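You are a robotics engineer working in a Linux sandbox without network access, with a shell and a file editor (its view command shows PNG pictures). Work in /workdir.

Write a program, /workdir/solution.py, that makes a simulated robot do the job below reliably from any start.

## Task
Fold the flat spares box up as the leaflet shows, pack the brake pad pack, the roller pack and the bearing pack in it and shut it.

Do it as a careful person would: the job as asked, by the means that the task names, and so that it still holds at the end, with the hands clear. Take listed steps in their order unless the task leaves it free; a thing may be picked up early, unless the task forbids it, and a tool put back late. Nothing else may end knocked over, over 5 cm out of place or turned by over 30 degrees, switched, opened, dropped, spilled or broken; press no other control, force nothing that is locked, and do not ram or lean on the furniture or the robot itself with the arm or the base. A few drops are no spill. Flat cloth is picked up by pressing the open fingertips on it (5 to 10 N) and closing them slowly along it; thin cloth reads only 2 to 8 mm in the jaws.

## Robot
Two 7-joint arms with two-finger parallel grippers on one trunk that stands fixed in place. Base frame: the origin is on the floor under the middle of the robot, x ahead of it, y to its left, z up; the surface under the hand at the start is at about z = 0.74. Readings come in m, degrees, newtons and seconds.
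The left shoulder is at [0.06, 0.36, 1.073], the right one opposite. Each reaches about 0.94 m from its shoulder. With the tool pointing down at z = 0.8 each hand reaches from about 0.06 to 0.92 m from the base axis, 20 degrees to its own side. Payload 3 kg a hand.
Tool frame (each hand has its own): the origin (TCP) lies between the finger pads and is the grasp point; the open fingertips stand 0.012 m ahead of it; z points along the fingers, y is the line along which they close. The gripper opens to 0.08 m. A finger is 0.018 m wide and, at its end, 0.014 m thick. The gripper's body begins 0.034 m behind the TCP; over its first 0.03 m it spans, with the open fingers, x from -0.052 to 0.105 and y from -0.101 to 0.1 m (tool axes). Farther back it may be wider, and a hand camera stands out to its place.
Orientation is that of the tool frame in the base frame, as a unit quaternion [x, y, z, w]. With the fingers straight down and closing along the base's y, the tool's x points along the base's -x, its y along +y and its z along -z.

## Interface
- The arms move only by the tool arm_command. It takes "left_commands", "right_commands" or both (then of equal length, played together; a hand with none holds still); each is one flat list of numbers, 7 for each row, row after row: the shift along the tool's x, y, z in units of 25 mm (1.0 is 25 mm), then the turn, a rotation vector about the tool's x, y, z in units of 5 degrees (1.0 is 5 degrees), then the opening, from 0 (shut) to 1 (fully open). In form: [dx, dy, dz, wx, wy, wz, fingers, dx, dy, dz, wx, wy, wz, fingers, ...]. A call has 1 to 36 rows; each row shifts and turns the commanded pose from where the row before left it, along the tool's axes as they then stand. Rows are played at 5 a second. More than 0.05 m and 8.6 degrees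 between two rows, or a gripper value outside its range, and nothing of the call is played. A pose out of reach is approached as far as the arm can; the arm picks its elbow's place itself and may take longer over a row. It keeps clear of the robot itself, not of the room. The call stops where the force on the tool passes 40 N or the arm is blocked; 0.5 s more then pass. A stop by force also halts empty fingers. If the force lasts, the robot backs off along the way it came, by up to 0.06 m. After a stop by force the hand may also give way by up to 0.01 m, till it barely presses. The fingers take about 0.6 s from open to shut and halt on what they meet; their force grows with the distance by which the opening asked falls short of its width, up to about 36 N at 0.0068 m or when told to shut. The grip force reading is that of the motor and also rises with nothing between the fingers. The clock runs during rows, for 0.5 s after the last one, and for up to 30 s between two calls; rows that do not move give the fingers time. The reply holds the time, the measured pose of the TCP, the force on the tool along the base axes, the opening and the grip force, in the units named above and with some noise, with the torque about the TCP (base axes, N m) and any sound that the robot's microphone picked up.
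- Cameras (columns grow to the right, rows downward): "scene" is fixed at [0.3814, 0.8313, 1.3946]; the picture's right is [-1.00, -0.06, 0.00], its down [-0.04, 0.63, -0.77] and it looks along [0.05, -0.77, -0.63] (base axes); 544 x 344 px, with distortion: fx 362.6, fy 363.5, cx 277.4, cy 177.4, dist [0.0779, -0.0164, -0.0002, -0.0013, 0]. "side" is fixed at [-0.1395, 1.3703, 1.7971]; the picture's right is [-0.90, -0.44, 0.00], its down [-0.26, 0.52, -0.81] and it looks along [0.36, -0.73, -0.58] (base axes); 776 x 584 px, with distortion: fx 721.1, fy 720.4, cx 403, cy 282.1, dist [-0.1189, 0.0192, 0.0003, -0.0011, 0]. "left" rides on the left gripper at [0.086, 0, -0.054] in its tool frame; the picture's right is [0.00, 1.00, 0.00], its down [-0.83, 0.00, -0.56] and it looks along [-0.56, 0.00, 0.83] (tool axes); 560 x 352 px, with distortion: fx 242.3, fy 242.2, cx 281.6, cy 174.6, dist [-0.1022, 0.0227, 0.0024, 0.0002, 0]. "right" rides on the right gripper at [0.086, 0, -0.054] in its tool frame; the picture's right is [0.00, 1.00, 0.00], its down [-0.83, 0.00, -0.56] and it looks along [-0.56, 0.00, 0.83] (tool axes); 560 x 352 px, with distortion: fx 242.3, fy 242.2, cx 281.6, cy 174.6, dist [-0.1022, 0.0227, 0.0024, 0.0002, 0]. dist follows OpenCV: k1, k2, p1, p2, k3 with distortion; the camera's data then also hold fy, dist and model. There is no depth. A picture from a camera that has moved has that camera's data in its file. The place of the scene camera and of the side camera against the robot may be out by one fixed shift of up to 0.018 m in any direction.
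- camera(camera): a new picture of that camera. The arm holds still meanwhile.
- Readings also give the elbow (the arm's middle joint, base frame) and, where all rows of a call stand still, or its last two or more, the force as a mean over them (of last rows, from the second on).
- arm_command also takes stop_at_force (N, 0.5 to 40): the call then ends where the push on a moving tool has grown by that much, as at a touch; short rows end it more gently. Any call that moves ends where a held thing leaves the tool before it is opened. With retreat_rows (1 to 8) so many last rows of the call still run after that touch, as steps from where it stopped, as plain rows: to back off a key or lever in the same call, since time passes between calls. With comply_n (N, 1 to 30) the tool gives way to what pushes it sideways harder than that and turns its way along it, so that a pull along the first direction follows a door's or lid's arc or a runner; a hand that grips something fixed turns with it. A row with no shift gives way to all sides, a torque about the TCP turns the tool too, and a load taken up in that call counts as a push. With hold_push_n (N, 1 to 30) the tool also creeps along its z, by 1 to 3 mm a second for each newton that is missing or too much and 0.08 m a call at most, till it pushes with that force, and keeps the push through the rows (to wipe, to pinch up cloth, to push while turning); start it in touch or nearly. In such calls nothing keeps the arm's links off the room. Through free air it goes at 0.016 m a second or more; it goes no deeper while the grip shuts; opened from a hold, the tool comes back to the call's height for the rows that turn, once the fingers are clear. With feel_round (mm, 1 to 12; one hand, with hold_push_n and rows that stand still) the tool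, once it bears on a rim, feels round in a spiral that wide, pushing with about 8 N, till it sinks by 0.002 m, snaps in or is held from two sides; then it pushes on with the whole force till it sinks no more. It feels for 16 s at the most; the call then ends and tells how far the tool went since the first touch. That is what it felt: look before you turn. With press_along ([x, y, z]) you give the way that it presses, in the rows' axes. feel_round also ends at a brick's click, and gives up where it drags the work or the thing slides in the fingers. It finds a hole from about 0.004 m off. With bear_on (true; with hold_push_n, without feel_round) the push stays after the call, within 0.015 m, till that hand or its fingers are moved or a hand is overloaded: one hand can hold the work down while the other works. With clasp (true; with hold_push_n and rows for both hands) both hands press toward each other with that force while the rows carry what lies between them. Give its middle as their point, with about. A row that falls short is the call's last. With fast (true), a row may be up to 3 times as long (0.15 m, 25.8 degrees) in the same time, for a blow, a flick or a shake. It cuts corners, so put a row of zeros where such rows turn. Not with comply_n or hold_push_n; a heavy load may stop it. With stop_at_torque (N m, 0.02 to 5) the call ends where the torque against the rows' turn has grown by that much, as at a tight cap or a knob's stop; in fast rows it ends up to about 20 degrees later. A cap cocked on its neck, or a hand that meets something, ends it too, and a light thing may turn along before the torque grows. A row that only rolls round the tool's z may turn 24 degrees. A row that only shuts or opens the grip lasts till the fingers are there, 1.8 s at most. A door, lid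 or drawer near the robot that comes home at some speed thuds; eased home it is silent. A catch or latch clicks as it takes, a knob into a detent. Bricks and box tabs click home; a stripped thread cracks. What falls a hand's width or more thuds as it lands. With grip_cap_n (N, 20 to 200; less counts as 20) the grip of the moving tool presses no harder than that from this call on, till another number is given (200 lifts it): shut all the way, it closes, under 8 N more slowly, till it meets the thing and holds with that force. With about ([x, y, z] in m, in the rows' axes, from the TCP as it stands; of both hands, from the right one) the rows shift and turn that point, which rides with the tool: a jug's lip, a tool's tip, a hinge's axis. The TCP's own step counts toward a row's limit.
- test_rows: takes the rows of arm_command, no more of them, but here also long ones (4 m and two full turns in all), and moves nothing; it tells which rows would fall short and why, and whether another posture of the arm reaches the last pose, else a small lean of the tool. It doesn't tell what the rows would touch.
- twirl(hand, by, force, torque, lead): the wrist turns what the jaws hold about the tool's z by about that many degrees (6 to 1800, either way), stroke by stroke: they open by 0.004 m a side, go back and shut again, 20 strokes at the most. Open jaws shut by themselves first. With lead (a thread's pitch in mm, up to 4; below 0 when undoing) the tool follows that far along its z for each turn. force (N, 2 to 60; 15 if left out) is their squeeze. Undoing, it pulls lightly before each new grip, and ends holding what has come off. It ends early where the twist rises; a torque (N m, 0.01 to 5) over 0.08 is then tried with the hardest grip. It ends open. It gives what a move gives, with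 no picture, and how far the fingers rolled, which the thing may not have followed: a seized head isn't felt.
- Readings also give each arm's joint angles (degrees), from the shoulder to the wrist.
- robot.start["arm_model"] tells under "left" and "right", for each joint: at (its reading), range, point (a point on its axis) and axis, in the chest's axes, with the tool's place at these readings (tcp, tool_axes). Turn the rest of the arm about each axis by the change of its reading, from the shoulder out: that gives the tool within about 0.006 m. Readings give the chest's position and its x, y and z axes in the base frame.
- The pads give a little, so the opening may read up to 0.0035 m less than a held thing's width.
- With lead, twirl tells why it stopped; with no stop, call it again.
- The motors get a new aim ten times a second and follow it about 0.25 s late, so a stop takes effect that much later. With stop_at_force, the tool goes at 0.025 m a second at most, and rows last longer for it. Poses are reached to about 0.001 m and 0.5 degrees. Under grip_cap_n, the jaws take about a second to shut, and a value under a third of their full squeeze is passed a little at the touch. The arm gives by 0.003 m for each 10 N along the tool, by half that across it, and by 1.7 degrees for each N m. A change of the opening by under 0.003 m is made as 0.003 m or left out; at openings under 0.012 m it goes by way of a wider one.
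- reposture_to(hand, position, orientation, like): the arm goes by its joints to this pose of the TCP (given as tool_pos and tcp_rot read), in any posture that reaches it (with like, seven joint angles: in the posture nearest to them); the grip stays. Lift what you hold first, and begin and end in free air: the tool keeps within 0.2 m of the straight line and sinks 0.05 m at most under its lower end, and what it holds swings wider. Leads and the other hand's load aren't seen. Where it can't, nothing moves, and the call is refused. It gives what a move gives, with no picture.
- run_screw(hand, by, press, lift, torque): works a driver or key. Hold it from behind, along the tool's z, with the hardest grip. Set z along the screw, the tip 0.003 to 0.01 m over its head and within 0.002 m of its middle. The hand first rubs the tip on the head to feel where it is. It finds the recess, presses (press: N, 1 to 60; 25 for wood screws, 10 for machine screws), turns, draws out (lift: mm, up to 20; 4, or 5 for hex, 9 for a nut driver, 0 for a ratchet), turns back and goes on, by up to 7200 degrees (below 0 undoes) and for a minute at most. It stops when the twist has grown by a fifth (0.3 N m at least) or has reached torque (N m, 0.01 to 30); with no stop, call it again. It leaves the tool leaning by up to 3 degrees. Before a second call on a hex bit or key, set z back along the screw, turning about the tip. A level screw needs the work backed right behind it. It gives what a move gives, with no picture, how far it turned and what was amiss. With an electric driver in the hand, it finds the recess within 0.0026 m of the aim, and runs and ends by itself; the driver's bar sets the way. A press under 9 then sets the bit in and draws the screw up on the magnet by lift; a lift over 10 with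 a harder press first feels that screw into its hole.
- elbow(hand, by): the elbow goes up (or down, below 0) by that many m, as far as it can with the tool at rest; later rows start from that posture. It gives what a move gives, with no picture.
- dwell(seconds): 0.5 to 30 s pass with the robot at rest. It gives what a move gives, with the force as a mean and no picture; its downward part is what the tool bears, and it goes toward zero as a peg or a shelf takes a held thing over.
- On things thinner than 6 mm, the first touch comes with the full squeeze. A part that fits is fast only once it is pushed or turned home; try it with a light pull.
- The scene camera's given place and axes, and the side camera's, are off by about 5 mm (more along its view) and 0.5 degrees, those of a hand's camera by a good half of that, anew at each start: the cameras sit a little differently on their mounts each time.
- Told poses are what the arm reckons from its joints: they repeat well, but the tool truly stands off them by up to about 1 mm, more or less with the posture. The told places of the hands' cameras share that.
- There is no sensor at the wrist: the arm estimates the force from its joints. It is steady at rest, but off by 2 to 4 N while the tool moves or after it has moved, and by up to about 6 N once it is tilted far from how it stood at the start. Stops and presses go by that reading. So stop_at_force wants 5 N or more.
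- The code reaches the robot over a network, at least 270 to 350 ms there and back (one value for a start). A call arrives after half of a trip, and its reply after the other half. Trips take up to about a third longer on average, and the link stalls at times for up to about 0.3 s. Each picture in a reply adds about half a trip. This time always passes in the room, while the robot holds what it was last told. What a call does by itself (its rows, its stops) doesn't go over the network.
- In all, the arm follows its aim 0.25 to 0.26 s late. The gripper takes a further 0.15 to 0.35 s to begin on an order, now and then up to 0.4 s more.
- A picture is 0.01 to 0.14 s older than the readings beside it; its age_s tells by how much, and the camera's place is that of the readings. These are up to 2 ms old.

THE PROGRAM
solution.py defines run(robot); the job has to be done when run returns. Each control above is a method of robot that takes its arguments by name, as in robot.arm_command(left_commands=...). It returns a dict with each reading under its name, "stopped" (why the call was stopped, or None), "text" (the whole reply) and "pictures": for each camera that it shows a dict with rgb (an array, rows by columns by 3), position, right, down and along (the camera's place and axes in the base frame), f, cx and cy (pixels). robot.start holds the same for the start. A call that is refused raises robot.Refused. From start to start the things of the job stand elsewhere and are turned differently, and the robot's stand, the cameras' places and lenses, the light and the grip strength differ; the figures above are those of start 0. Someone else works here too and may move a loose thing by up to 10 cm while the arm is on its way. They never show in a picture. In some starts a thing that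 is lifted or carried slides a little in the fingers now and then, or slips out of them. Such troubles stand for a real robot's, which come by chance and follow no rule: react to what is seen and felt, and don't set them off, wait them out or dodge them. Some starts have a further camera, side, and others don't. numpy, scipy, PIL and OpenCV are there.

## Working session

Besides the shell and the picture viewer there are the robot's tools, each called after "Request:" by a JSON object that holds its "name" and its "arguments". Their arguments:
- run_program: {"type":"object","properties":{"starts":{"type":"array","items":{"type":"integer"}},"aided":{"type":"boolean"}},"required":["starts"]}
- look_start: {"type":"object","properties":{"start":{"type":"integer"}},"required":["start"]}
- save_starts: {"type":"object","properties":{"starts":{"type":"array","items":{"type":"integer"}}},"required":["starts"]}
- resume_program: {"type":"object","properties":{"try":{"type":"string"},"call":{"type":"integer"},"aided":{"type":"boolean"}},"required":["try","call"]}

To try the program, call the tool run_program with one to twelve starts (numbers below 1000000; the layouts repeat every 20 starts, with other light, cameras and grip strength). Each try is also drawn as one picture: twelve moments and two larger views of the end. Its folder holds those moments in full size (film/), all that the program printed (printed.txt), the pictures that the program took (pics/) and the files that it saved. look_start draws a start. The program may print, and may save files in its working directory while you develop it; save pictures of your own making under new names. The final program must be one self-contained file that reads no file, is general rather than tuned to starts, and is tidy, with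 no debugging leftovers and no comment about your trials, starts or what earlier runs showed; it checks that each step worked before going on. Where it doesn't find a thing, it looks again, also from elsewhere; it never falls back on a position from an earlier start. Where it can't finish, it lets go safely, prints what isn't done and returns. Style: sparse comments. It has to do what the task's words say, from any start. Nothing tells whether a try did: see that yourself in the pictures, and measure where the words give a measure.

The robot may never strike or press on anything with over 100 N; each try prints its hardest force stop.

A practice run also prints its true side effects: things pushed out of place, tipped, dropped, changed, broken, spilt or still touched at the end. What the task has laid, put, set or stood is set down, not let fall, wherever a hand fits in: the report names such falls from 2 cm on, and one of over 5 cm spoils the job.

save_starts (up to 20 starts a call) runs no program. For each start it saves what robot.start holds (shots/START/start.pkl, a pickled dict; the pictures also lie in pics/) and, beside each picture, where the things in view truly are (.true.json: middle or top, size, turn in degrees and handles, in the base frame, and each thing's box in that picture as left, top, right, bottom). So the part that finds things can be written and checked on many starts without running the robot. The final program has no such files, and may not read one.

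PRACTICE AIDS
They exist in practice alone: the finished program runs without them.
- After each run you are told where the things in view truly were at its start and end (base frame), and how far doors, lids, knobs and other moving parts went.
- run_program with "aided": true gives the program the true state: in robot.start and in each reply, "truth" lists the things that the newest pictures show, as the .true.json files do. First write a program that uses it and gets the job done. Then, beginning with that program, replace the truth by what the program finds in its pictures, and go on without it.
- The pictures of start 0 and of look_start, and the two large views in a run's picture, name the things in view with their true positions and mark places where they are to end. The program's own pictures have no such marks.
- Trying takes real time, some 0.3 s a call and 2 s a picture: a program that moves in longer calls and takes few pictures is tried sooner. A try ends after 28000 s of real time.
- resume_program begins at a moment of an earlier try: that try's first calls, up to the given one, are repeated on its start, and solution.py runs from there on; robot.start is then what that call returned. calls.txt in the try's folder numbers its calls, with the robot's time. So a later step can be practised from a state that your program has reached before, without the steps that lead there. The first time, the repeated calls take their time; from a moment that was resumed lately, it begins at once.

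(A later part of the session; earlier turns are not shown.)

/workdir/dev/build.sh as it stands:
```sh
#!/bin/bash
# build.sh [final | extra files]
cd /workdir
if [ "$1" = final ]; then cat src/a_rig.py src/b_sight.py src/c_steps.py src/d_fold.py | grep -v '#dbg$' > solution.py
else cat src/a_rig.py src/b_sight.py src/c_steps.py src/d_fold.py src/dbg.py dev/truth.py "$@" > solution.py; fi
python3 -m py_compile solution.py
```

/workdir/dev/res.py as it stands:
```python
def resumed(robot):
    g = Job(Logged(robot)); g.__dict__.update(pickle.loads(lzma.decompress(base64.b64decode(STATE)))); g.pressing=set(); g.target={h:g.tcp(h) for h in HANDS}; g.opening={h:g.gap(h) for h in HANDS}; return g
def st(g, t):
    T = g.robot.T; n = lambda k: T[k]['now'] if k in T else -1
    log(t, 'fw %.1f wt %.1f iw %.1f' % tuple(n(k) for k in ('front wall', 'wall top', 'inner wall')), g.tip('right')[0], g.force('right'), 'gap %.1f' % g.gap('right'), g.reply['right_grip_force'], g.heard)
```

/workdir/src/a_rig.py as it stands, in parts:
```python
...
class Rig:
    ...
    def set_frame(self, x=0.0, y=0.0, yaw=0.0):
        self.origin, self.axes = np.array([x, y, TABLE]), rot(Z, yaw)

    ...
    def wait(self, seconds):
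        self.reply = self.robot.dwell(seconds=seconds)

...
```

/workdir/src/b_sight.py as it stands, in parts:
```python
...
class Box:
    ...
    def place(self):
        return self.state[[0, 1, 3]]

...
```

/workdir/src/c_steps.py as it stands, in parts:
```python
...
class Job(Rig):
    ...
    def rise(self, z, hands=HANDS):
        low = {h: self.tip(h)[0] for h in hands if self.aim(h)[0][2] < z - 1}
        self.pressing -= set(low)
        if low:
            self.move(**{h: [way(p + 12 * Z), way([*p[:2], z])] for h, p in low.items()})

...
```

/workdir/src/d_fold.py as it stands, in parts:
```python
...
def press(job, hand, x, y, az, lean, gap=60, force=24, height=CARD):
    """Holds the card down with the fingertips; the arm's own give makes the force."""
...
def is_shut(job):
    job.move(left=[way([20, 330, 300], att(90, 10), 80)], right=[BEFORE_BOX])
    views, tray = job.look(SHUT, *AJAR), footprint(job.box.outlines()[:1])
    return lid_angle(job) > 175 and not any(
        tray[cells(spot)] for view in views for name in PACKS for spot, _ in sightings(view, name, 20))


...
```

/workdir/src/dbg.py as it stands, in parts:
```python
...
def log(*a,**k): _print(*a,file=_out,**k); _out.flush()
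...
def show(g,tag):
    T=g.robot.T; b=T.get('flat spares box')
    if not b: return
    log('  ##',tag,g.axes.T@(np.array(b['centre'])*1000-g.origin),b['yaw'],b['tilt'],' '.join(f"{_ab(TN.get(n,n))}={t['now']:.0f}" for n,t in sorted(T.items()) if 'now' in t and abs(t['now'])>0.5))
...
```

```bash
cd /workdir; cat src/b_sight.py; cat src/dbg.py; cat dev/truth.py; cat dev/mk.sh; cat dev/sum.sh
```

```text
# ---------------------------------------------------------------- cameras

def block(xs, ys, zs):
    return np.array([[x, y, z] for x in xs for y in ys for z in zs], float)


def solid(points):
    """A convex body as the planes that bound it."""
    return np.unique(ConvexHull(points).equations.round(6), axis=0)


def placed(planes, T):
    return planes @ np.linalg.inv(T)


FINGER = solid(np.vstack([block((-11, 11), (-2, 15), (14,)), block((-12, 12), (-2, 28), (-22, -40))]))
PALM = solid(block((-31, 31), (-106, 106), (-31, -130)))
WRIST = [solid(block((-56, 118), (-26, 26), (-44, -110))), solid(block((-75, 75), (-75, 75), (-110, -380)))]


class View:
    """A picture from a hand's camera, in table coordinates: the base frame, lowered to the table top."""

    def __init__(self, picture, hand, tools, mount):
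        self.hand, self.rgb = hand, picture['rgb'].astype(np.float32)
        self.log = np.log(self.rgb + 12)
        told = np.array([picture[k] for k in ('right', 'down', 'along')])
        self.told = 1000 * np.array(picture['position']) - TABLE * Z, told
        self.focal, self.centre = np.array([picture['f'], picture.get('fy', picture['f'])]), [picture['cx'], picture['cy']]
        self.dist = picture.get('dist', np.zeros(5))
        self.mount(mount)
        self.hands = []
        for h, (T, gap) in tools.items():
            fingers = [placed(FINGER, T @ rigid(rot(Z, a)) @ rigid(p=gap / 2 * Y)) for a in (0, 180)]
            self.hands += fingers + [placed(part, T) for part in [PALM] + WRIST * (h != hand)]

    def mount(self, error):
        """Corrects the camera's told place by a shift and a turn in its own axes."""
        eye, axes = self.told
        self.eye, self.axes = eye + error[:3] @ axes, Rotation.from_rotvec(np.radians(error[3:])).as_matrix().T @ axes

    def project(self, points):
        """Pixels; far outside the picture for what the camera can't see."""
        local = (points - self.eye) @ self.axes.T
        depth = np.maximum(local[..., 2], 1e-3)
        x, y = np.clip(local[..., 0] / depth, -3, 3), np.clip(local[..., 1] / depth, -3, 3)
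        (k1, k2, p1, p2, k3), r = self.dist, x * x + y * y
        s = 1 + r * (k1 + r * (k2 + r * k3))
        return np.stack([x * s + 2 * p1 * x * y + p2 * (r + 2 * x * x),
                         y * s + 2 * p2 * x * y + p1 * (r + 2 * y * y)], -1) * self.focal + self.centre

    def on_plane(self, pixel, z):
        matrix = np.array([[self.focal[0], 0, self.centre[0]], [0, self.focal[1], self.centre[1]], [0, 0, 1]])
        ray = np.r_[cv2.undistortPoints(pixel[None, None], matrix, np.array(self.dist, float))[0, 0], 1] @ self.axes
        return self.eye + ray * (z - self.eye[2]) / min(ray[2], -1e-3)

    def faces(self, point):
        """Whether the camera looks down on this point, not too flatly."""
        return self.inside(self.project(point), -10) and unit(self.eye - point)[2] > 0.45

    def inside(self, pixels, margin=0):
        return ((pixels >= margin) & (pixels <= np.array(self.rgb.shape[1::-1]) - 1 - margin)).all(-1)

    def clear(self, points, bodies=()):
        """Which points are hidden neither by the hands nor by these bodies."""
        ray, seen = self.eye - points, np.ones(len(points), bool)
        start = 0.5 / np.linalg.norm(ray, axis=1)
        for planes in [*self.hands, *bodies]:
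            rate = ray @ planes[:, :3].T + 1e-9
            share = -(points @ planes[:, :3].T + planes[:, 3]) / rate
            enters, leaves = np.where(rate < 0, share, 0).max(1), np.where(rate > 0, share, 1).min(1)
            seen &= np.maximum(enters, start) > leaves
        return seen

    def sample(self, image, pixels):
        flat = pixels.reshape(len(pixels), -1, 2).astype(np.float32)
        values = cv2.remap(image, flat, None, cv2.INTER_LINEAR, borderMode=cv2.BORDER_REPLICATE)
        return values.reshape(pixels.shape[:-1] + image.shape[2:])


# ---------------------------------------------------------------- the box

def flipped(outline, sx=-1, sy=1):
    return [(sx * x, sy * y) for x, y in outline]


def symmetric(*half):
    return [*half, *flipped(half)[::-1]]


SIDE = [(91.5, -83.5), (145, -83.5), (145, 83.5), (91.5, 83.5)]
EAR = [(94.5, 83.5), (143.3, 83.5), (143.3, 122), (132.5, 142.5), (94.5, 142.5)]
WING = [(87.5, 146), (96, 147.5), (106, 153), (115, 163), (133, 196), (133, 279), (87.5, 296.5)]
# Parent, a point of the crease, its axis, and the outline in the flat blank. The angles of the base and of the back
# wall are those against the table, about the crease between them.
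PANELS = {
    'base': (None, (0, 86.5), -X, symmetric((91.5, -86.5), (91.5, 86.5))),
    'far side': ('base', (91.5, 0), -Y, SIDE),
    'near side': ('base', (-91.5, 0), Y, flipped(SIDE)),
    'far back ear': ('far side', (0, 83.5), X, EAR),
    'near back ear': ('near side', (0, 83.5), X, flipped(EAR)),
    'far front ear': ('far side', (0, -83.5), -X, flipped(EAR, 1, -1)),
    'near front ear': ('near side', (0, -83.5), -X, flipped(EAR, -1, -1)),
    'front wall': ('base', (0, -86.5), -X, symmetric((92.5, -86.5), (92.5, -139.8))),
    'wall top': ('front wall', (0, -139.8), -X, symmetric((88, -139.8), (88, -146.5))),
    'inner wall': ('wall top', (0, -146.5), -X, symmetric((88, -146.5), (86, -198.5), (68, -198.5), (66, -201.5),
                                                          (33, -201.5), (31, -198.5))),
    'back wall': (None, (0, 86.5), X, symmetric((92.5, 86.5), (92.5, 139.5))),
    'lid': ('back wall', (0, 139.5), X, symmetric((88, 139.5), (88, 303.5))),
    'far wing': ('lid', (87.5, 0), -Y, WING),
    'near wing': ('lid', (-87.5, 0), Y, flipped(WING)),
    'flap': ('lid', (0, 303.5), X, symmetric((82.5, 303.5), (71, 348.5))),
}
NAMES = list(PANELS)
PARENT = np.array([NAMES.index(p[0]) if p[0] else -1 for p in PANELS.values()])
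PIVOT = np.array([[*p[1], CARD / 2] for p in PANELS.values()])
AXIS = np.array([p[2] for p in PANELS.values()])
OUTLINE = [np.array([[x, y, CARD / 2] for x, y in p[3]]) for p in PANELS.values()]
PLATES = [solid(np.vstack([o - 0.3 * Z, o + 0.3 * Z])) for o in OUTLINE]


def carried_by():
    carries = np.eye(len(NAMES), dtype=bool)
    for i, parent in enumerate(PARENT):
        if parent >= 0:
            carries[:, i] |= carries[:, parent]
    return carries


def edge_pieces():
    """Short pieces of the cut edges and creases: panel, is a crease, middle, half length as a vector, way outward."""
    pieces = []
    for i, outline in enumerate(OUTLINE):
        for a, b in zip(outline, np.roll(outline, -1, 0)):
            on = [j for j in range(len(NAMES)) if (j == i or PARENT[j] == i)
                  and np.abs(np.cross([a - PIVOT[j], b - PIVOT[j]], AXIS[j])).max() < 0.6]
            length, out = np.linalg.norm(b - a), unit(np.cross(b - a, Z))
            if length < 8 or on not in ([], [i]) or i == 0:
                continue
            n = int(np.ceil(length / 16))
            out *= np.sign(out @ (a - outline.mean(0)))
            pieces += [(i, bool(on), a + (b - a) * (k + 0.5) / n, (b - a) * 0.42 / n, out) for k in range(n)]
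    return [np.array(column) for column in zip(*pieces)]


def carried(names):
    return CARRIES[[NAMES.index(name) for name in names]].any(0)


CARRIES = carried_by()
PANEL_OF, IS_CREASE, MIDDLE, HALF, OUTWARD = edge_pieces()


def dot(a, b):
    return (a * b).sum(-1, keepdims=True)


def units(v):
    return v / (np.linalg.norm(v, axis=-1, keepdims=True) + 1e-9)


class Box:
    """Place (x, y, z, yaw) and fold angles, fitted to the edges in pictures."""

    def __init__(self, x, y, yaw, folds=np.zeros(len(NAMES))):
        self.state = np.r_[x, y, 0, yaw, folds]
        self.doubt = self.in_sight = self.matched = None

    def copy(self, place=None):
        return Box(*(self.place() if place is None else place), self.state[4:])

    def sure(self):
        return self.matched > max(20, 0.6 * self.in_sight) and self.doubt[:2].max() < 2

    def __getitem__(self, name):
        return self.state[4 + NAMES.index(name)]

    def __setitem__(self, name, angle):
        self.state[4 + NAMES.index(name)] = angle

    def place(self):
        return self.state[[0, 1, 3]]

    def frames(self):
        turns, frames = Rotation.from_rotvec(AXIS * np.radians(self.state[4:, None])).as_matrix(), []
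        root = rigid(rot(Z, self.state[3]), self.state[:3])
        for parent, R, pivot in zip(PARENT, turns, PIVOT):
            frames.append((root if parent < 0 else frames[parent]) @ rigid(R, pivot - R @ pivot))
        return np.array(frames)

    def bodies(self):
        return [placed(plate, T) for plate, T in zip(PLATES, self.frames())]

    def outlines(self):
        return [outline @ T[:3, :3].T + T[:3, 3] for outline, T in zip(OUTLINE, self.frames())]

    def edges(self, view, panels):
        """The pieces in sight: panel, point, half length and, where the fluted face shows, half its width."""
        frames, keep = self.frames(), panels[PANEL_OF]
        panel, crease = PANEL_OF[keep], IS_CREASE[keep, None]
        R = frames[panel, :3, :3]
        point, half, out = [np.einsum('nij,nj->ni', R, v[keep]) for v in (MIDDLE, HALF, OUTWARD)]
        point += frames[panel, :3, 3]
        sight, face = units(view.eye - point), R[:, :, 2] * CARD / 2
        fluted = ~crease & (dot(out, sight) > 0)
        onward = np.einsum('nij,nj->ni', frames[np.maximum(PARENT[panel], 0), :3, :3], OUTWARD[keep])
        across, corner = units(np.cross(half, sight)), units(out - onward)
        contour = dot(out, across) * dot(onward, across) < 0
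        fold = CARD / 2 * np.where(contour, across * np.sign(dot(out, across)),
                                   corner * np.where(dot(corner, sight) > 0, 1, -1.4))
        point += np.where(crease, fold, ~fluted * face * np.sign(dot(face, sight)))
        seen = (~crease | (dot(out, onward) < cos(28)))[:, 0]
        seen &= view.inside(view.project(point + half), 3) & view.inside(view.project(point - half), 3)
        seen &= np.abs(dot(units(half), sight))[:, 0] < 0.93
        ends = np.vstack([point[seen] + half[seen], point[seen] - half[seen]])
        seen[seen] = view.clear(ends, self.bodies()).reshape(2, -1).all(0)
        return panel[seen], point[seen], half[seen], (face * fluted)[seen], crease[seen, 0]

    def measure(self, view, reach, panels=None):
        """For each piece in sight, how much it looks like an edge at each half pixel across it, and how it moves."""
        panel, point, half, width, crease = self.edges(view, np.ones(len(NAMES), bool) if panels is None else panels)
        if not len(panel):
            return None
        at, along = view.project(point), (view.project(point + half) - view.project(point - half)) / 2
        across = units(along[:, ::-1] * [1, -1])
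        slope = np.hstack([dot(view.project(point + 0.1 * d) - at, across) / 0.1 for d in np.eye(3)])
        spread = np.minimum(np.round(1.8 * np.abs(dot(slope, width))).astype(int), 10)
        steps = np.arange(-2 * reach - 16, 2 * reach + 17) / 2
        pixels = (at[:, None, None] + steps[:, None, None] * across[:, None, None]
                  + np.linspace(-1, 1, 15)[:, None] * along[:, None, None])
        patch, shown = view.sample(view.log, pixels), view.inside(pixels[:, :, 7], 1)
        rise = gaussian_filter1d(patch.mean(2), 1.5, axis=1, order=1) * 5 * shown[..., None]
        # A fluted face shows as a bar that is dark, at least in its holes.
        grey = patch.mean(3)
        dark = gaussian_filter1d(grey.mean(2) - 2 * grey.std(2), 1.5, axis=1, order=1) * 5 * shown
        middle = np.arange(16, len(steps) - 16)
        down, up = [np.maximum(0, sign * np.take_along_axis(dark, middle + sign * spread, 1)) for sign in (-1, 1)]
        bar = (down + up + np.minimum(down, up)) / 2
        strength = np.where(spread > 0, bar, np.sqrt((rise[:, middle] ** 2).mean(2)))
        return dict(panel=panel, point=point, slope=slope, crease=crease, score=strength / (strength + 0.2))

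    def rates(self, view, found):
        """Pixels across each piece for a unit of each number of the state, and of the camera's mount."""
        frames, point, slope = self.frames(), found['point'], found['slope']
        axes = np.einsum('nij,nj->ni', frames[:, :3, :3], AXIS)
        pivots = np.einsum('nij,nj->ni', frames[:, :3, :3], PIVOT) + frames[:, :3, 3]
        torque = np.radians(np.cross(point[:, None] - np.vstack([self.state[:3], view.eye, pivots]), slope[:, None]))
        folds = (torque[:, 2:] * axes).sum(2) * CARRIES.T[found['panel']]
        return np.hstack([slope, torque[:, 0, 2:], folds]), -np.hstack([slope @ view.axes.T, torque[:, 1] @ view.axes.T])

    def shift(self, views, panels, reach):
        """Tries all places within reach."""
        span = np.arange(-reach, reach + 0.1)
        tried = np.array(np.meshgrid(span, span, 0, np.arange(-reach, reach + 0.1, 2) / 4)).reshape(4, -1).T
        total = -0.002 * (tried ** 2).sum(1)
        for view in views:
            found = self.measure(view, 30, panels)
            if found:
                score = maximum_filter1d(found['score'], 3, axis=1)
                offsets = np.clip(np.round(2 * self.rates(view, found)[0][:, :4] @ tried.T), -60, 60).astype(int)
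                total += np.take_along_axis(score, offsets + 60, 1).sum(0)
        self.state[:4] += tried[total.argmax()]

    def sweep(self, views, name, angles, panels):
        """Tries these angles for one fold."""
        panels, totals = panels & CARRIES[NAMES.index(name)], []
        for self[name] in angles:
            found = [self.measure(view, 1, panels) for view in views]
            totals.append(sum((f['score'].max(1) - 0.45) @ np.where(f['crease'], 0.5, 1) for f in found if f))
        self[name] = angles[np.argmax(totals)]

    def refine(self, views, mounts, slack, reaches=(5, 4, 3, 2, 2)):
        """Least squares for the state and the cameras' mounts; slack says how far each number may be out."""
        n, prior = len(self.state), self.state.copy()
        known = block_diag(np.diag(1 / slack ** 2), mounts.known, np.diag(np.tile(1 / WOBBLE ** 2, len(views))))
        change = np.zeros(len(known))
        for reach in reaches:
            H, pull, hits = known.copy(), -known @ change, np.zeros(2)
            for k, view in enumerate(views):
                shared, own = n + 6 * HANDS.index(view.hand) + np.arange(6), n + 12 + 6 * k + np.arange(6)
                view.mount(mounts.error[shared - n] + change[shared] + change[own])
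                found = self.measure(view, reach)
                if not found:
                    continue
                offset, score = peaks(found['score'], reach)
                J = np.zeros((len(offset), len(known)))
                J[:, :n], J[:, shared] = self.rates(view, found)
                J[:, own] = J[:, shared]
                noise = (0.4 + 0.3 * (found['slope'] ** 2).sum(1)) * np.where(found['crease'], 6, 1)
                weight = np.clip(4 * score - 1.2, 0, 1) / (noise + (4 * offset / reach) ** 2 / 3)
                H += J.T * weight @ J
                pull += J.T @ (weight * offset)
                counts = np.where(found['crease'], 0.5, 1)
                hits += counts.sum(), counts @ ((score > 0.4) & (np.abs(offset) < 1.5))
            change += np.linalg.solve(H, pull)
            self.state = prior + change[:n]
        spread = np.linalg.inv(H)
        self.doubt, (self.in_sight, self.matched) = np.sqrt(np.diag(spread))[:n], hits
        return Mounts(mounts.error + change[n:n + 12], spread[n:n + 12, n:n + 12])


def peaks(score, reach):
    """The offset in pixels and the height of the best peak near the middle of each row."""
    steps, rows = np.arange(-2 * reach, 2 * reach + 1) / 2, np.arange(len(score))
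    inner = score[:, 1:-1]
    tops = inner * (inner >= score[:, :-2]) * (inner >= score[:, 2:])
    best = (tops * (1 - 0.3 * (steps[1:-1] / reach) ** 2)).argmax(1)
    a, b, c = [score[rows, best + k] for k in range(3)]
    return steps[best + 1] + np.clip(0.25 * (c - a) / np.maximum(2 * b - a - c, 1e-6), -0.25, 0.25), tops[rows, best]


WOBBLE = np.array([0.4, 0.4, 0.4, 0.1, 0.1, 0.1])


class Mounts:
    """How the two hand cameras sit, against what they tell, and how well that is known."""

    def __init__(self, error=np.zeros(12), spread=np.diag(np.tile([2, 2, 3.5, 0.3, 0.3, 0.3], 2) ** 2)):
        self.error, self.known = error, np.linalg.inv(spread)

    def __getitem__(self, hand):
        return self.error.reshape(2, 6)[HANDS.index(hand)]


def fit(box, views, mounts, loose, reach=10):
    """The box as the views show it; loose gives the angle or the range of each fold that may have changed much."""
    box, ranges = box.copy(), {name: span for name, span in loose.items() if np.size(span) == 2}
    for name in loose.keys() - ranges.keys():
        box[name] = loose[name]
    box.shift(views, ~carried(ranges), reach)
    for k, (name, (low, high)) in enumerate(ranges.items()):
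        box.sweep(views, name, np.arange(low, high + 1, 1.5), ~carried(list(ranges)[k + 1:]))
    box.refine(views, mounts, np.r_[3, 3, 0.3, 1, np.where(np.abs(box.state[4:]) < 4, 0.7, 3)])
    return box


# ---------------------------------------------------------------- the table and what lies on it

CELL, FINE = 4, 1.5
GRID = np.stack(np.meshgrid(np.arange(100, 1000, CELL), np.arange(-600, 800, CELL), [0], indexing='ij'), -1)[:, :, 0]
PATCH = FINE * np.stack(np.meshgrid(np.arange(-66, 67), np.arange(-66, 67), [0], indexing='ij'), -1)[:, :, 0]
# Size, and a test for the pack's colour in log red, green and blue.
PACKS = {
    'brake pad pack': ((80, 50, 21), lambda r, g, b: r - g > 0.52),
    'roller pack': ((68, 46, 20), lambda r, g, b: g - b > 0.68),
    'bearing pack': ((48, 48, 19), lambda r, g, b: (b - r > 0.4) & (b - g > 0.19)),
}


def cells(points):
    index = np.round((np.asarray(points)[..., :2] - GRID[0, 0, :2]) / CELL).astype(int)
    return tuple(np.moveaxis(np.clip(index, 0, np.array(GRID.shape[:2]) - 1), -1, 0))


def hue(log):
    return log[..., :2] - log[..., 1:]


def is_card(colour):
    return (np.abs(colour - [0.21, 0.35]) < [0.13, 0.17]).all(-1)


def distance(mask, cell=CELL):
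    return cv2.distanceTransform(np.uint8(~mask), cv2.DIST_L2, 5) * cell


def footprint(bodies, origin=GRID[0, 0], shape=GRID.shape[:2], cell=CELL):
    mask = np.zeros(shape, np.uint8)
    for points in bodies:
        cv2.fillConvexPoly(mask, cv2.convexHull(np.int32(16 * (points - origin)[:, 1::-1] / cell)), 1, shift=4)
    return mask > 0


def from_above(view):
    """The picture's colours laid on the table's plane, and where it shows that."""
    pixels = view.project(GRID)
    shown = view.inside(pixels, 1) & (np.linalg.norm(GRID - view.eye, axis=2) < 2.5 * view.eye[2])
    shown[shown] = view.clear(GRID[shown])
    log = view.sample(cv2.GaussianBlur(view.log, (0, 0), 1), pixels)
    return hue(log), shown & (log[..., 1] > 3.6)


def match_outline(maps, bodies, at, yaws, cell, half):
    """Slides and turns the outline of bodies(yaw), seen as if near at, over each view's map of evidence.

    Gives the best score, from -1 to 1, the yaw and the cell."""
    best = -1, 0, (0, 0)
    for yaw in yaws:
        total, weight, parts = 0, 0, bodies(yaw)
        for view, score in maps:
            shadows = [view.eye + (p - view.eye) * (at[2] - view.eye[2]) / np.minimum(p[:, 2:] - view.eye[2], -30)
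                       for p in parts]
            shape = footprint(shadows, at - half * cell, (2 * half + 1,) * 2, cell)
            rim = distance(shape, 1) <= 4
            mould = np.float32(2.0 * shape - rim) / rim.sum()
            total = total + cv2.matchTemplate(np.float32(score), np.float32(mould), cv2.TM_CCORR)
            weight = weight + cv2.matchTemplate(np.float32(score != 0), np.float32(abs(mould)), cv2.TM_CCORR)
        total /= np.maximum(weight, 0.85)
        best = max(best, (total.max(), yaw, np.unravel_index(total.argmax(), total.shape)))
    return best


def find_box(views, like, turn):
    """Roughly where a box folded like this one is, turned from it by up to turn; or None."""
    maps = [(view, np.pad(shown * np.where(is_card(colour), 1, -1), 100))
            for view, (colour, shown) in zip(views, map(from_above, views))]
    x, y, yaw = like.place()
    score, yaw, cell = match_outline(maps, lambda a: like.copy((x, y, a)).outlines(), np.array([x, y, 0]),
                                     yaw + np.arange(-turn, turn + 1, 3), CELL, 100)
    log('find_box', score, yaw, GRID[cell]) #dbg
    return like.copy((*GRID[cell][:2], yaw)) if score > 0.5 else None


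class Table:
    """The table's top as far as it was seen; how far each place is from its edge, and from the leaflet."""

    def __init__(self, views, box):
        card, maps = distance(footprint(box.outlines())), [from_above(view) for view in views]
        bare, beside = np.zeros(card.shape, bool), (card > 8) & (card < 50)
        for hand in HANDS:
            own = [m for m, view in zip(maps, views) if view.hand == hand]
            usual = np.median(np.vstack([colour[shown & beside] for colour, shown in own]), axis=0)
            for colour, shown in own:
                bare |= shown & (np.abs(colour - usual) < 0.09).all(2) & (np.abs((colour - usual).sum(2)) < 0.13)
        bare = cv2.medianBlur(np.uint8(bare | (card <= 8)), 5)
        labels = cv2.connectedComponents(bare)[1]
        self.top = footprint([GRID[(labels == labels[cells(box.state)]) & (card > 35)]])
        self.near, self.from_edge = GRID[self.top][:, 0].min(), distance(~self.top)
        _, labels, stats, _ = cv2.connectedComponentsWithStats(
            cv2.morphologyEx(np.uint8(self.top & (bare == 0)), cv2.MORPH_OPEN, np.ones((5, 5), np.uint8)))
        leaflet = (labels > 0) & (stats[labels, cv2.CC_STAT_AREA] * CELL ** 2 > 160 ** 2)
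        self.from_leaflet = np.minimum(distance(leaflet), 1000) - distance(~leaflet)


class Pack:
    """A pack as it lies: its middle, its yaw and its size along its own axes."""

    def __init__(self, name, at, yaw, size):
        self.name, self.at, self.yaw, self.size = name, np.array(at, float), yaw, np.array(size, float)

    def corners(self):
        return block(*np.outer(self.size, [-0.5, 0.5])) @ rot(Z, self.yaw).T + self.at


def sightings(view, name, z):
    """Where the patches of the pack's colour lie, if at height z, and how many pixels they have."""
    mask = np.uint8(PACKS[name][1](*cv2.split(cv2.GaussianBlur(view.log, (0, 0), 0.7))))
    _, _, stats, middles = cv2.connectedComponentsWithStats(cv2.morphologyEx(mask, cv2.MORPH_OPEN, np.ones((3, 3), np.uint8)))
    found = [(view.on_plane(middle, z), count) for middle, count in zip(middles[1:], stats[1:, cv2.CC_STAT_AREA])]
    return [(p, count) for p, count in found if 25 < count < 9000 * (view.focal[0] / np.linalg.norm(p - view.eye)) ** 2]


def evidence(view, name, points, bodies, in_tray):
    """How much the picture speaks for the pack at these points: its colour does most, labels and glare less."""
    pixels = view.project(points)
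    shown = view.inside(pixels, 1)
    shown[shown] = view.clear(points[shown], bodies)
    log = view.sample(view.log, pixels)
    colour, light = hue(log), log[..., 1]
    tests = {n: test(*cv2.split(log)) for n, (_, test) in PACKS.items()}
    plain = shown & ~np.any(list(tests.values()), 0)
    card, score = plain & is_card(colour), np.where(plain, 0.7, -1)
    for ground, alike, brighter in [(card, 0.09, np.inf)] + [(plain & ~card & (light < 5.2), 0.13, 0.3)] * (not in_tray):
        if ground.sum() > 1500:
            score[(np.abs(colour - np.median(colour[ground], 0)) < alike).all(-1)
                  & (light < np.median(light[ground]) + brighter)] = -1
    return np.where(tests[name], 1.2, score) * shown


def find_pack(name, views, area, floor=0, bodies=()):
    """The pack, lying in this area on any of its faces; or None."""
    (a, b, c), best, found, tried = PACKS[name][0], 0.55, None, []
    for spot, _ in sorted((s for view in views for s in sightings(view, name, floor + c / 2)), key=lambda s: -s[1]):
        if best > 0.7 or len(tried) == 4 or not area[cells(spot)] or any(np.linalg.norm(spot - p) < 25 for p in tried):
            continue
        tried.append(spot)
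        for size, odds in (((a, b, c), 0), ((a, c, b), 0.1), ((b, c, a), 0.12)):
            at, yaw = np.r_[spot[:2], floor + size[2] / 2], 0
            maps = [(view, evidence(view, name, at + PATCH, bodies, floor > 0)) for view in views if view.faces(at)]
            if not maps or best > 0.8:
                continue
            for turns in (np.arange(0, 180, 6), np.arange(-4, 5)):
                score, yaw, cell = match_outline(maps, lambda w: [Pack(name, at, w, size).corners()], at, yaw + turns, FINE, 44)
            if score - odds > best:
                best, found = score - odds, Pack(name, at + PATCH[44:, 44:][cell], yaw, size)
                found.score = score #dbg
    return found


np.set_printoptions(precision=1,suppress=True,linewidth=200)
import pickle,sys,types
_m=sys.modules['sol']=types.ModuleType('sol')
for _c in (Mounts,Box,Table,Bench,Pack,Load): _c.__module__='sol'; setattr(_m,_c.__name__,_c)
_out=open('trace.txt','w')
def log(*a,**k): _print(*a,file=_out,**k); _out.flush()
_print=print
def print(*a): _print(*a); log('>>',*a)
class Logged:
    def __init__(s,robot):
        s._r=robot; s.start=robot.start; s.Refused=robot.Refused; s._f=open('log.pkl','wb'); s.T={}; s.now={}; s.n=0; s._put('start',{},robot.start)
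    def _put(s,n,kw,out):
        pickle.dump((n,kw,out),s._f); s._f.flush()
        new={t['name'].replace('flat spares box ',''):t for t in out.get('truth',[])}; s.T.update(new)
        if n!='camera': s.now={}
        s.now.update(new)
    def __getattr__(s,n):
        def call(**kw):
            out=getattr(s._r,n)(**kw); s.n+=1; s._put(n,kw,out); return out
        return call
_ab=lambda n:''.join(w[0] for w in n.split()) if n!='lid' else n
def show(g,tag):
    T=g.robot.T; b=T.get('flat spares box')
    if not b: return
    log('  ##',tag,g.axes.T@(np.array(b['centre'])*1000-g.origin),b['yaw'],b['tilt'],' '.join(f"{_ab(TN.get(n,n))}={t['now']:.0f}" for n,t in sorted(T.items()) if 'now' in t and abs(t['now'])>0.5))
_look=Job.look
def _dlook(g,*a,**k):
    r=_look(g,*a,**k); B=g.box; s=f"LOOK c{g.robot.n} t{g.reply['t']:.0f} {B.place()} {B.matched:.0f}/{B.in_sight:.0f}"
    loose={n for q in a for n in q}
    if 'flat spares box' in g.robot.T:
        T=true_box(g.robot.T,g.robot.now); d=B.state-T.state
        s+=f" err {d[[0,1,3]]} "+' '.join('%s %.0f%+.0f'%(_ab(n),T[n],d[4+i]) for i,n in enumerate(NAMES) if n in loose or abs(d[4+i])>4)
    else: s+=' '+' '.join('%s %.0f'%(_ab(n),B[n]) for n in NAMES if n in loose)
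    log(s); return r
Job.look=_dlook
_insist=Job.insist
def _dinsist(g,what,*a,**k):
    log(f"== {what} c{g.robot.n} t{g.reply['t']:.0f}",*[f"{swivel(h,g.reply[h+'_joint angles']):.0f}" for h in HANDS])
    pickle.dump({k:v for k,v in g.__dict__.items() if k not in('robot','reply')},open(f'job_{g.robot.n}.pkl','wb'))
    return _insist(g,what,*a,**k)
Job.insist=_dinsist
_run=run
def run(robot): _run(Logged(robot))
TN={'right side':'far side','left side':'near side','right back ear':'far back ear','left back ear':'near back ear','right front ear':'far front ear','left front ear':'near front ear','right lid wing':'far wing','left lid wing':'near wing','lid flap':'flap'}
TPIV={'far side':(91.5,0),'near side':(-91.5,0),'front wall':(0,-86.5),'wall top':(0,-139.8),'inner wall':(0,-146.5),'back wall':(0,86.5),'lid':(0,139.5),'flap':(0,303.5),'far wing':(87.5,221.5),'near wing':(-87.5,221.5),
      'far back ear':(118.5,83.5),'near back ear':(-118.5,83.5),'far front ear':(118.5,-83.5),'near front ear':(-118.5,-83.5)}
def true_box(T,now):
    """precise state from the rounded truth: T all known, now = fresh entries"""
    from scipy.optimize import least_squares
    b=T['flat spares box']; B=Box(b['centre'][0]*1000,b['centre'][1]*1000,b['yaw'])
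    for n,t in T.items():
        if 'now' in t: B[TN.get(n,n)]=t['now']
    bw=B['back wall']; obs=[(NAMES.index(TN.get(n,n)),np.array([*TPIV[TN.get(n,n)],1.4,1]),np.array(t['pivot'])*1000-TABLE*Z) for n,t in now.items() if 'pivot' in t]
    if 'flat spares box' in now: obs.append((0,np.array([0,0,1.4,1]),np.array(b['centre'])*1000-TABLE*Z))
    def res(p):
        B.state[[0,1,3]]=p[:3]; B['base']=p[3]; B['back wall']=bw-p[3]; F=B.frames()
        return np.r_[np.concatenate([(F[i]@q)[:3]-o for i,q,o in obs]+[[]]),p[2]-b['yaw'],p[3]-b['tilt'],(p[:2]-p0[:2])*1e-3]
    p0=np.r_[B.place(),b['tilt']]; r=least_squares(res,p0); B.res=res(r.x)
    return B
#!/bin/bash
# mk.sh RUN CALL body.py : debug build that starts from a saved job state
cd /workdir
python3 - "$1" "$2" <<'P'
import sys,base64,lzma
d=open(f'/workdir/runs/{sys.argv[1]}/job_{sys.argv[2]}.pkl','rb').read()
open('/tmp/state.py','w').write("\n\nimport base64,lzma\nSTATE=%r\n"%base64.b64encode(lzma.compress(d)).decode())
P
dev/build.sh /tmp/state.py dev/res.py "$3"; ls -la solution.py
#!/bin/bash
for d in /workdir/runs/$1_start*; do echo "--- ${d##*_}"; grep ">>\|LOST\|UNSURE\|tabs\|wedged" $d/trace.txt | grep -v "The box is folded" | cut -c1-150; done
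```

```bash
cd /workdir; ls runs | tail -12; ls runs/087_start24; cat dev/res.py; tail -25 runs/087_start24/trace.txt | cut -c1-220; tail -3 runs/087_start24/calls.txt
```

```text
085_start19
086_start19
087_start21
087_start22
087_start23
087_start24
087_start25
087_start26
087_start27
087_start28
087_start29
087_start30
calls.txt
film
film.png
job_0.pkl
job_119.pkl
job_12.pkl
job_141.pkl
job_170.pkl
job_206.pkl
job_236.pkl
job_251.pkl
job_28.pkl
job_302.pkl
job_333.pkl
job_360.pkl
job_371.pkl
job_385.pkl
job_399.pkl
job_413.pkl
job_43.pkl
job_59.pkl
job_87.pkl
log.pkl
pics
printed.txt
solution.py
trace.txt


def resumed(robot):
    g = Job(Logged(robot)); g.__dict__.update(pickle.loads(lzma.decompress(base64.b64decode(STATE)))); g.pressing=set(); g.target={h:g.tcp(h) for h in HANDS}; g.opening={h:g.gap(h) for h in HANDS}; return g
def st(g, t):
    T = g.robot.T; n = lambda k: T[k]['now'] if k in T else -1
    log(t, 'fw %.1f wt %.1f iw %.1f' % tuple(n(k) for k in ('front wall', 'wall top', 'inner wall')), g.tip('right')[0], g.force('right'), 'gap %.1f' % g.gap('right'), g.reply['right_grip_force'], g.heard)
== pack the roller pack c385 t830 58 48
  pack roller pack [ 375.6 -282.8   10. ] 18 [68. 46. 20.] 0.88 -164.0 0
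  pack roller pack [ 375.1 -282.    10. ] 19 [68. 46. 20.] 0.91 -162.0 0
  load 45.5 [0.  0.5 1.8]
  load 45.5 [ 0.5 -0.2 -1.9]
  load 45.5 [ 0.5 -0.9 -2.3]
  put [442.3 -10.4  13. ] [-0.9 -0.7  1.8]
== pack the bearing pack c399 t856 58 20
  pack bearing pack [ 591.  -232.5    9.5] 91 [48. 48. 19.] 0.92 -91.0 0
  pack bearing pack [ 590.4 -233.1    9.5] 91 [48. 48. 19.] 0.87 -89.0 0
  load 47.4 [-0.2 -0.6  0.5]
  load 47.7 [-1.2  1.2 -1.8]
  load 47.7 [-0.4 -1.2 -1.7]
  put [473.1  58.7  13.2] [-1.2 -1.8  3. ]
== shut the lid c413 t883 58 39
LOOK c416 t886 [480.1  11.3   8.4] 207/280 err [-0.1 -0.1  0.1] ffe 90-7 nfe 90-5 bw 33-8 lid -1+11 f 65-4
  press right [ 0.7 -0.   8.1] [-4.9 -0.7 23. ] -1.3
>> Not done yet: shut the lid (stopped in row 2 (right hand): the force on the tool passed its limit at 40 N (the readings are from after the stop); the commanded pose is now the measured one).
LOOK c433 t930 [480.4  12.3   8.6] 161/203 err [  3.4 -22.5   0.2] b 11-11 ffe 90-6 nfe 90-4 bw 80-34 lid 7-7 f 65-3
  press right [-0.6  1.3  8.9] [-6.4 -2.8 24. ] -0.4
LOOK c447 t968 [480.6   9.6   8.6] 57/74 err [-0.1 -0.5 -0. ] ns 89+4 ffe 90-6 bw 90-1 lid 65+2 f 64+1
  ## 182 [-0.4  1.5  1. ] 8.0 0 bw=90 fw=90 iw=95 nbe=91 nfe=90 nw=90 ns=89 lid=93 f=87 fbe=93 ffe=90 fw=90 fs=89 wt=84
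[-0.1 -0.6 -0. ] [ 0.3 -0.9  0. ]
LOOK c458 t1005 [479.7  11.3   8.4] 142/152 err [-0.5 -0.3  0.1] fbe 90+4 ffe 90-4 nfe 90-4 bw 88+1 lid 93-2 f 87+3
>> The box is folded, packed and shut.
456 1005.1 s arm_command
457 1005.4 s camera
458 1006.0 s camera
```

```bash
cd /workdir; cat > /tmp/body.py <<'E'

def run(robot):
    g=resumed(robot)
    g.set_frame(*g.box.place())
    log(is_shut(g)); st(g,'start')
    for y,lean in ((-83.4,0),(-82,0),(-83.4,-4)):
        press(g,'right',0,y,-90,lean,height=55.5); g.wait(2); st(g,'press %.1f %d'%(y,lean))
        g.rise(75,['right']); g.wait(3)
        log(is_shut(g)); st(g,'after'); show(g,'')
E
dev/mk.sh 087_start24 413 /tmp/body.py; for s in 21 22 23 24 25 26 27 28 29 30; do grep "## 182" runs/087_start$s/trace.txt | cut -c1-160; done
```

```text
-rw-r--r-- 1 agent agent 159875 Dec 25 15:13 solution.py
  ## 182 [-1.6  2.6  1. ] 8.0 0 bw=90 fw=90 iw=90 nbe=90 nfe=90 nw=90 ns=90 lid=93 f=87 fbe=92 ffe=90 fw=89 fs=90 wt=90
  ## 182 [1.1 0.7 1. ] 8.0 0 bw=90 fw=90 iw=96 nbe=90 nfe=90 nw=90 ns=89 lid=93 f=87 fbe=92 ffe=90 fw=90 fs=89 wt=84
  ## 182 [0.9 1.7 1. ] 9.0 0 bw=90 fw=90 iw=96 nbe=92 nfe=90 nw=90 ns=89 lid=93 f=87 fbe=92 ffe=90 fw=90 fs=89 wt=83
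  ## 182 [-0.4  1.5  1. ] 8.0 0 bw=90 fw=90 iw=95 nbe=91 nfe=90 nw=90 ns=89 lid=93 f=87 fbe=93 ffe=90 fw=90 fs=89 wt=84
  ## 182 [1.2 2.9 1. ] 8.0 0 bw=90 fw=90 iw=100 nbe=90 nfe=90 nw=91 ns=89 lid=93 f=87 fbe=91 ffe=90 fw=89 fs=89 wt=79
  ## 182 [0.4 0.9 1. ] 8.0 0 bw=90 fw=90 iw=93 nbe=91 nfe=90 nw=90 ns=90 lid=93 f=87 fbe=91 ffe=90 fw=90 fs=90 wt=86
  ## 182 [-0.   2.3  1. ] 9.0 0 bw=90 fw=90 iw=95 nbe=91 nfe=90 nw=90 ns=89 lid=93 f=87 fbe=91 ffe=90 fw=89 fs=89 wt=84
  ## 182 [0.2 3.  1. ] 8.0 0 bw=90 fw=90 iw=99 nbe=92 nfe=90 nw=90 ns=89 lid=92 f=88 fbe=92 ffe=90 fw=90 fs=89 wt=80
  ## 182 [0.4 0.7 1. ] 7.0 0 bw=90 fw=90 iw=93 nbe=91 nfe=90 nw=90 ns=90 lid=93 f=87 fbe=93 ffe=90 fw=89 fs=90 wt=86
  ## 182 [-1.2  1.8  1. ] 8.0 0 bw=90 fw=90 iw=97 nbe=90 nfe=90 nw=89 ns=90 lid=93 f=87 fbe=92 ffe=90 fw=89 fs=90 wt=83
```

Request:
{"name": "resume_program", "arguments": {"try": "087_start24", "call": 458, "aided": true}}

```text
start 24: the program ran to its end; ended at 1081 s after 34 calls; force stops 2, the hardest at 40 N; side effects: none; picture: runs/088_start24/film.png
truly, at the start (base frame, m): flat spares box middle [0.491, 0.104, 0.741], turned -5.0 degrees; brake pad pack middle [0.353, -0.164, 0.75], turned 145.0 degrees; flat spares box inside top [0.491, 0.106, 0.743], turned -5.0 degrees; roller pack middle [0.375, -0.283, 0.75], turned -162.0 degrees; bearing pack middle [0.473, -0.189, 0.749], turned -166.0 degrees; flat spares box back wall middle [0.501, 0.217, 0.741], turned to -0.0 degrees (shut 90.0, open 0.0); flat spares box right back ear middle [0.618, 0.206, 0.741], turned to 0.0 degrees (shut 90.0, open 0.0); leaflet middle [0.776, 0.161, 0.873], turned -98.0 degrees; flat spares box right side middle [0.608, 0.094, 0.741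], turned to 0.0 degrees (shut 90.0, open 0.0); flat spares box lid middle [0.511, 0.325, 0.741], turned to 0.0 degrees (shut 90.0, open 0.0); flat spares box inner wall middle [0.475, -0.067, 0.741], turned to -0.0 degrees (shut 90.0, open 0.0); flat spares box right lid wing middle [0.618, 0.318, 0.741], turned to 0.0 degrees (shut 90.0, open 0.0); flat spares box left back ear middle [0.383, 0.227, 0.741], turned to 0.0 degrees (shut 90.0, open 0.0); flat spares box wall top middle [0.478, -0.038, 0.741], turned to -0.0 degrees (shut 90.0, open 0.0); flat spares box left side middle [0.373, 0.115, 0.741], turned to 0.0 degrees (shut 90.0, open 0.0); flat spares box left lid wing middle [0.404, 0.338, 0.741], turned to 0.0 degrees (shut 90.0, open 0.0)
truly, at the end (base frame, m): flat spares box middle [0.481, 0.012, 0.741], turned 8.0 degrees; brake pad pack middle [0.51, -0.008, 0.753], turned 99.0 degrees; flat spares box inside top [0.48, 0.013, 0.743], turned 8.0 degrees; roller pack middle [0.442, -0.01, 0.753], turned -172.0 degrees; bearing pack middle [0.473, 0.058, 0.752], turned -172.0 degrees; flat spares box wall top middle [0.493, -0.071, 0.795], turned to 89.6 degrees (shut 90.0, open 0.0); flat spares box front wall middle [0.493, -0.074, 0.768], turned to 89.5 degrees (shut 90.0, open 0.0); flat spares box lid flap middle [0.492, -0.063, 0.771], turned to 85.7 degrees (shut 90.0, open 0.0); flat spares box inner wall middle [0.493, -0.068, 0.768], turned to 90.8 degrees (shut 90.0, open 0.0); flat spares box left front ear middle [0.431, -0.08, 0.768], turned to 89.6 degrees (shut 90.0, open 0.0); flat spares box right front ear middle [0.555, -0.062, 0.768], turned to 89.6 degrees (shut 90.0, open 0.0); flat spares box lid middle [0.48, 0.019,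 0.794], turned to 92.8 degrees (shut 90.0, open 0.0); flat spares box left lid wing middle [0.394, 0.003, 0.773], turned to 90.0 degrees (shut 90.0, open 0.0); flat spares box right lid wing middle [0.566, 0.028, 0.773], turned to 89.4 degrees (shut 90.0, open 0.0); flat spares box left side middle [0.39, -0.002, 0.768], turned to 89.4 degrees (shut 90.0, open 0.0); flat spares box right side middle [0.572, 0.025, 0.768], turned to 89.4 degrees (shut 90.0, open 0.0)
truly, parts that move: flat spares box back wall turns from 90 (shut) to 0 (open) degrees: -0 at the start, -0.4 to 90.5 on the way, 87.6 at the end; flat spares box right back ear turns from 90 (shut) to 0 (open) degrees: 0 at the start, -61.6 to 159.2 on the way, 89.5 at the end; flat spares box right side turns from 90 (shut) to 0 (open) degrees: 0 at the start, 0 to 156.2 on the way, 89.4 at the end; flat spares box lid turns from 90 (shut) to 0 (open) degrees: 0 at the start, -1.2 to 92.9 on the way, 92.8 at the end; flat spares box inner wall turns from 90 (shut) to 0 (open) degrees: -0 at the start, -0.7 to 120.1 on the way, 90.8 at the end; flat spares box right lid wing turns from 90 (shut) to 0 (open) degrees: 0 at the start, 0 to 151.4 on the way, 89.4 at the end; flat spares box left back ear turns from 90 (shut) to 0 (open) degrees: 0 at the start, -69.6 to 157.7 on the way, 89.5 at the end; flat spares box wall top turns from 90 (shut) to 0 (open) degrees: -0 at the start, -1.1 to 91.9 on the way, 89.6 at the end
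```

```bash
cd /workdir; cat runs/088_start24/trace.txt | cut -c1-220; grep -n "force" runs/088_start24/calls.txt | head
```

```text
LOOK c3 t1007 [479.8  11.5   8.4] 140/151 err [-5.6 35.5  0.1] b -12+12 fbe 0+92 nbe 0+89 ffe 90-6 nfe 90-6 bw 12+76 lid 93-2 f 87+3
True
start fw 89.5 wt 84.5 iw 94.7 [   0.5 -170.2  210.1] [ 0.7 -0.7 -0.3] gap 79.5 0.0 click, click
  press right [-0.9  2.7  9.3] [-6.9 -2.9 24.9] 0.9
press -83.4 0 fw 90.5 wt 87.2 iw 93.2 [ -0.8 -80.6  56.5] [-6.6 -3.  24.8] gap 61.4 0.1 click, click
LOOK c14 t1033 [479.8  11.8   8.5] 139/150 err [-5.7 35.8  0.1] b -12+12 fbe 0+92 nbe 0+89 ffe 90-5 nfe 90-5 bw 12+76 lid 93-0 f 86+4
True
after fw 89.5 wt 87.2 iw 93.2 [  -0.6 -169.6  210.2] [0.2 0.4 0. ] gap 79.5 0.1 click, click
  ##  [ 0.1 -0.8  1. ] 8.0 0 fw=90 iw=93 nfe=90 nw=90 ns=89 lid=93 f=86 ffe=90 fw=90 fs=89 wt=87
  press right [-0.2  1.7  9.4] [-7.2 -2.7 23.5] -0.8
press -82.0 0 fw 90.5 wt 87.3 iw 93.2 [ -0.  -80.2  56.7] [-6.5 -2.5 23.4] gap 61.8 0.0 click, click
LOOK c24 t1056 [479.9  11.6   8.5] 139/150 err [-5.9 35.5  0.1] b -12+12 fbe 0+92 nbe 0+89 ffe 90-4 nfe 90-5 bw 12+76 lid 93+0 f 86+4
True
after fw 89.5 wt 87.2 iw 93.2 [   0.5 -169.   210. ] [-1.5  1.1 -0.8] gap 79.9 0.0 click, click
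  ##  [1.2 0.2 1. ] 8.0 0 fw=90 iw=93 nfe=90 nw=90 ns=89 lid=93 f=86 ffe=90 fw=90 fs=89 wt=87
  press right [-1.   1.6  8.6] [-5.3 -2.1 22.1] -0.39999999999999997
press -83.4 -4 fw 90.5 wt 89.6 iw 90.8 [ -0.9 -81.7  56.3] [-5.1 -1.8 21.7] gap 58.8 0.0 click, click
LOOK c34 t1080 [480.2  12.    8.4] 139/150 err [-5.9 35.7  0.1] b -12+12 fbe 0+92 nbe 0+89 ffe 90-4 nfe 90-5 wt 90-4 bw 12+76 lid 93+0 f 86+4
True
after fw 89.5 wt 89.6 iw 90.8 [  -1.  -169.9  210.3] [-1.6  0.6 -2.1] gap 79.9 0.0 click, click
  ##  [ 0.8 -0.1  1. ] 8.0 0 fw=90 iw=91 nfe=90 nw=90 ns=89 lid=93 f=86 ffe=90 fw=89 fs=89 wt=90
```

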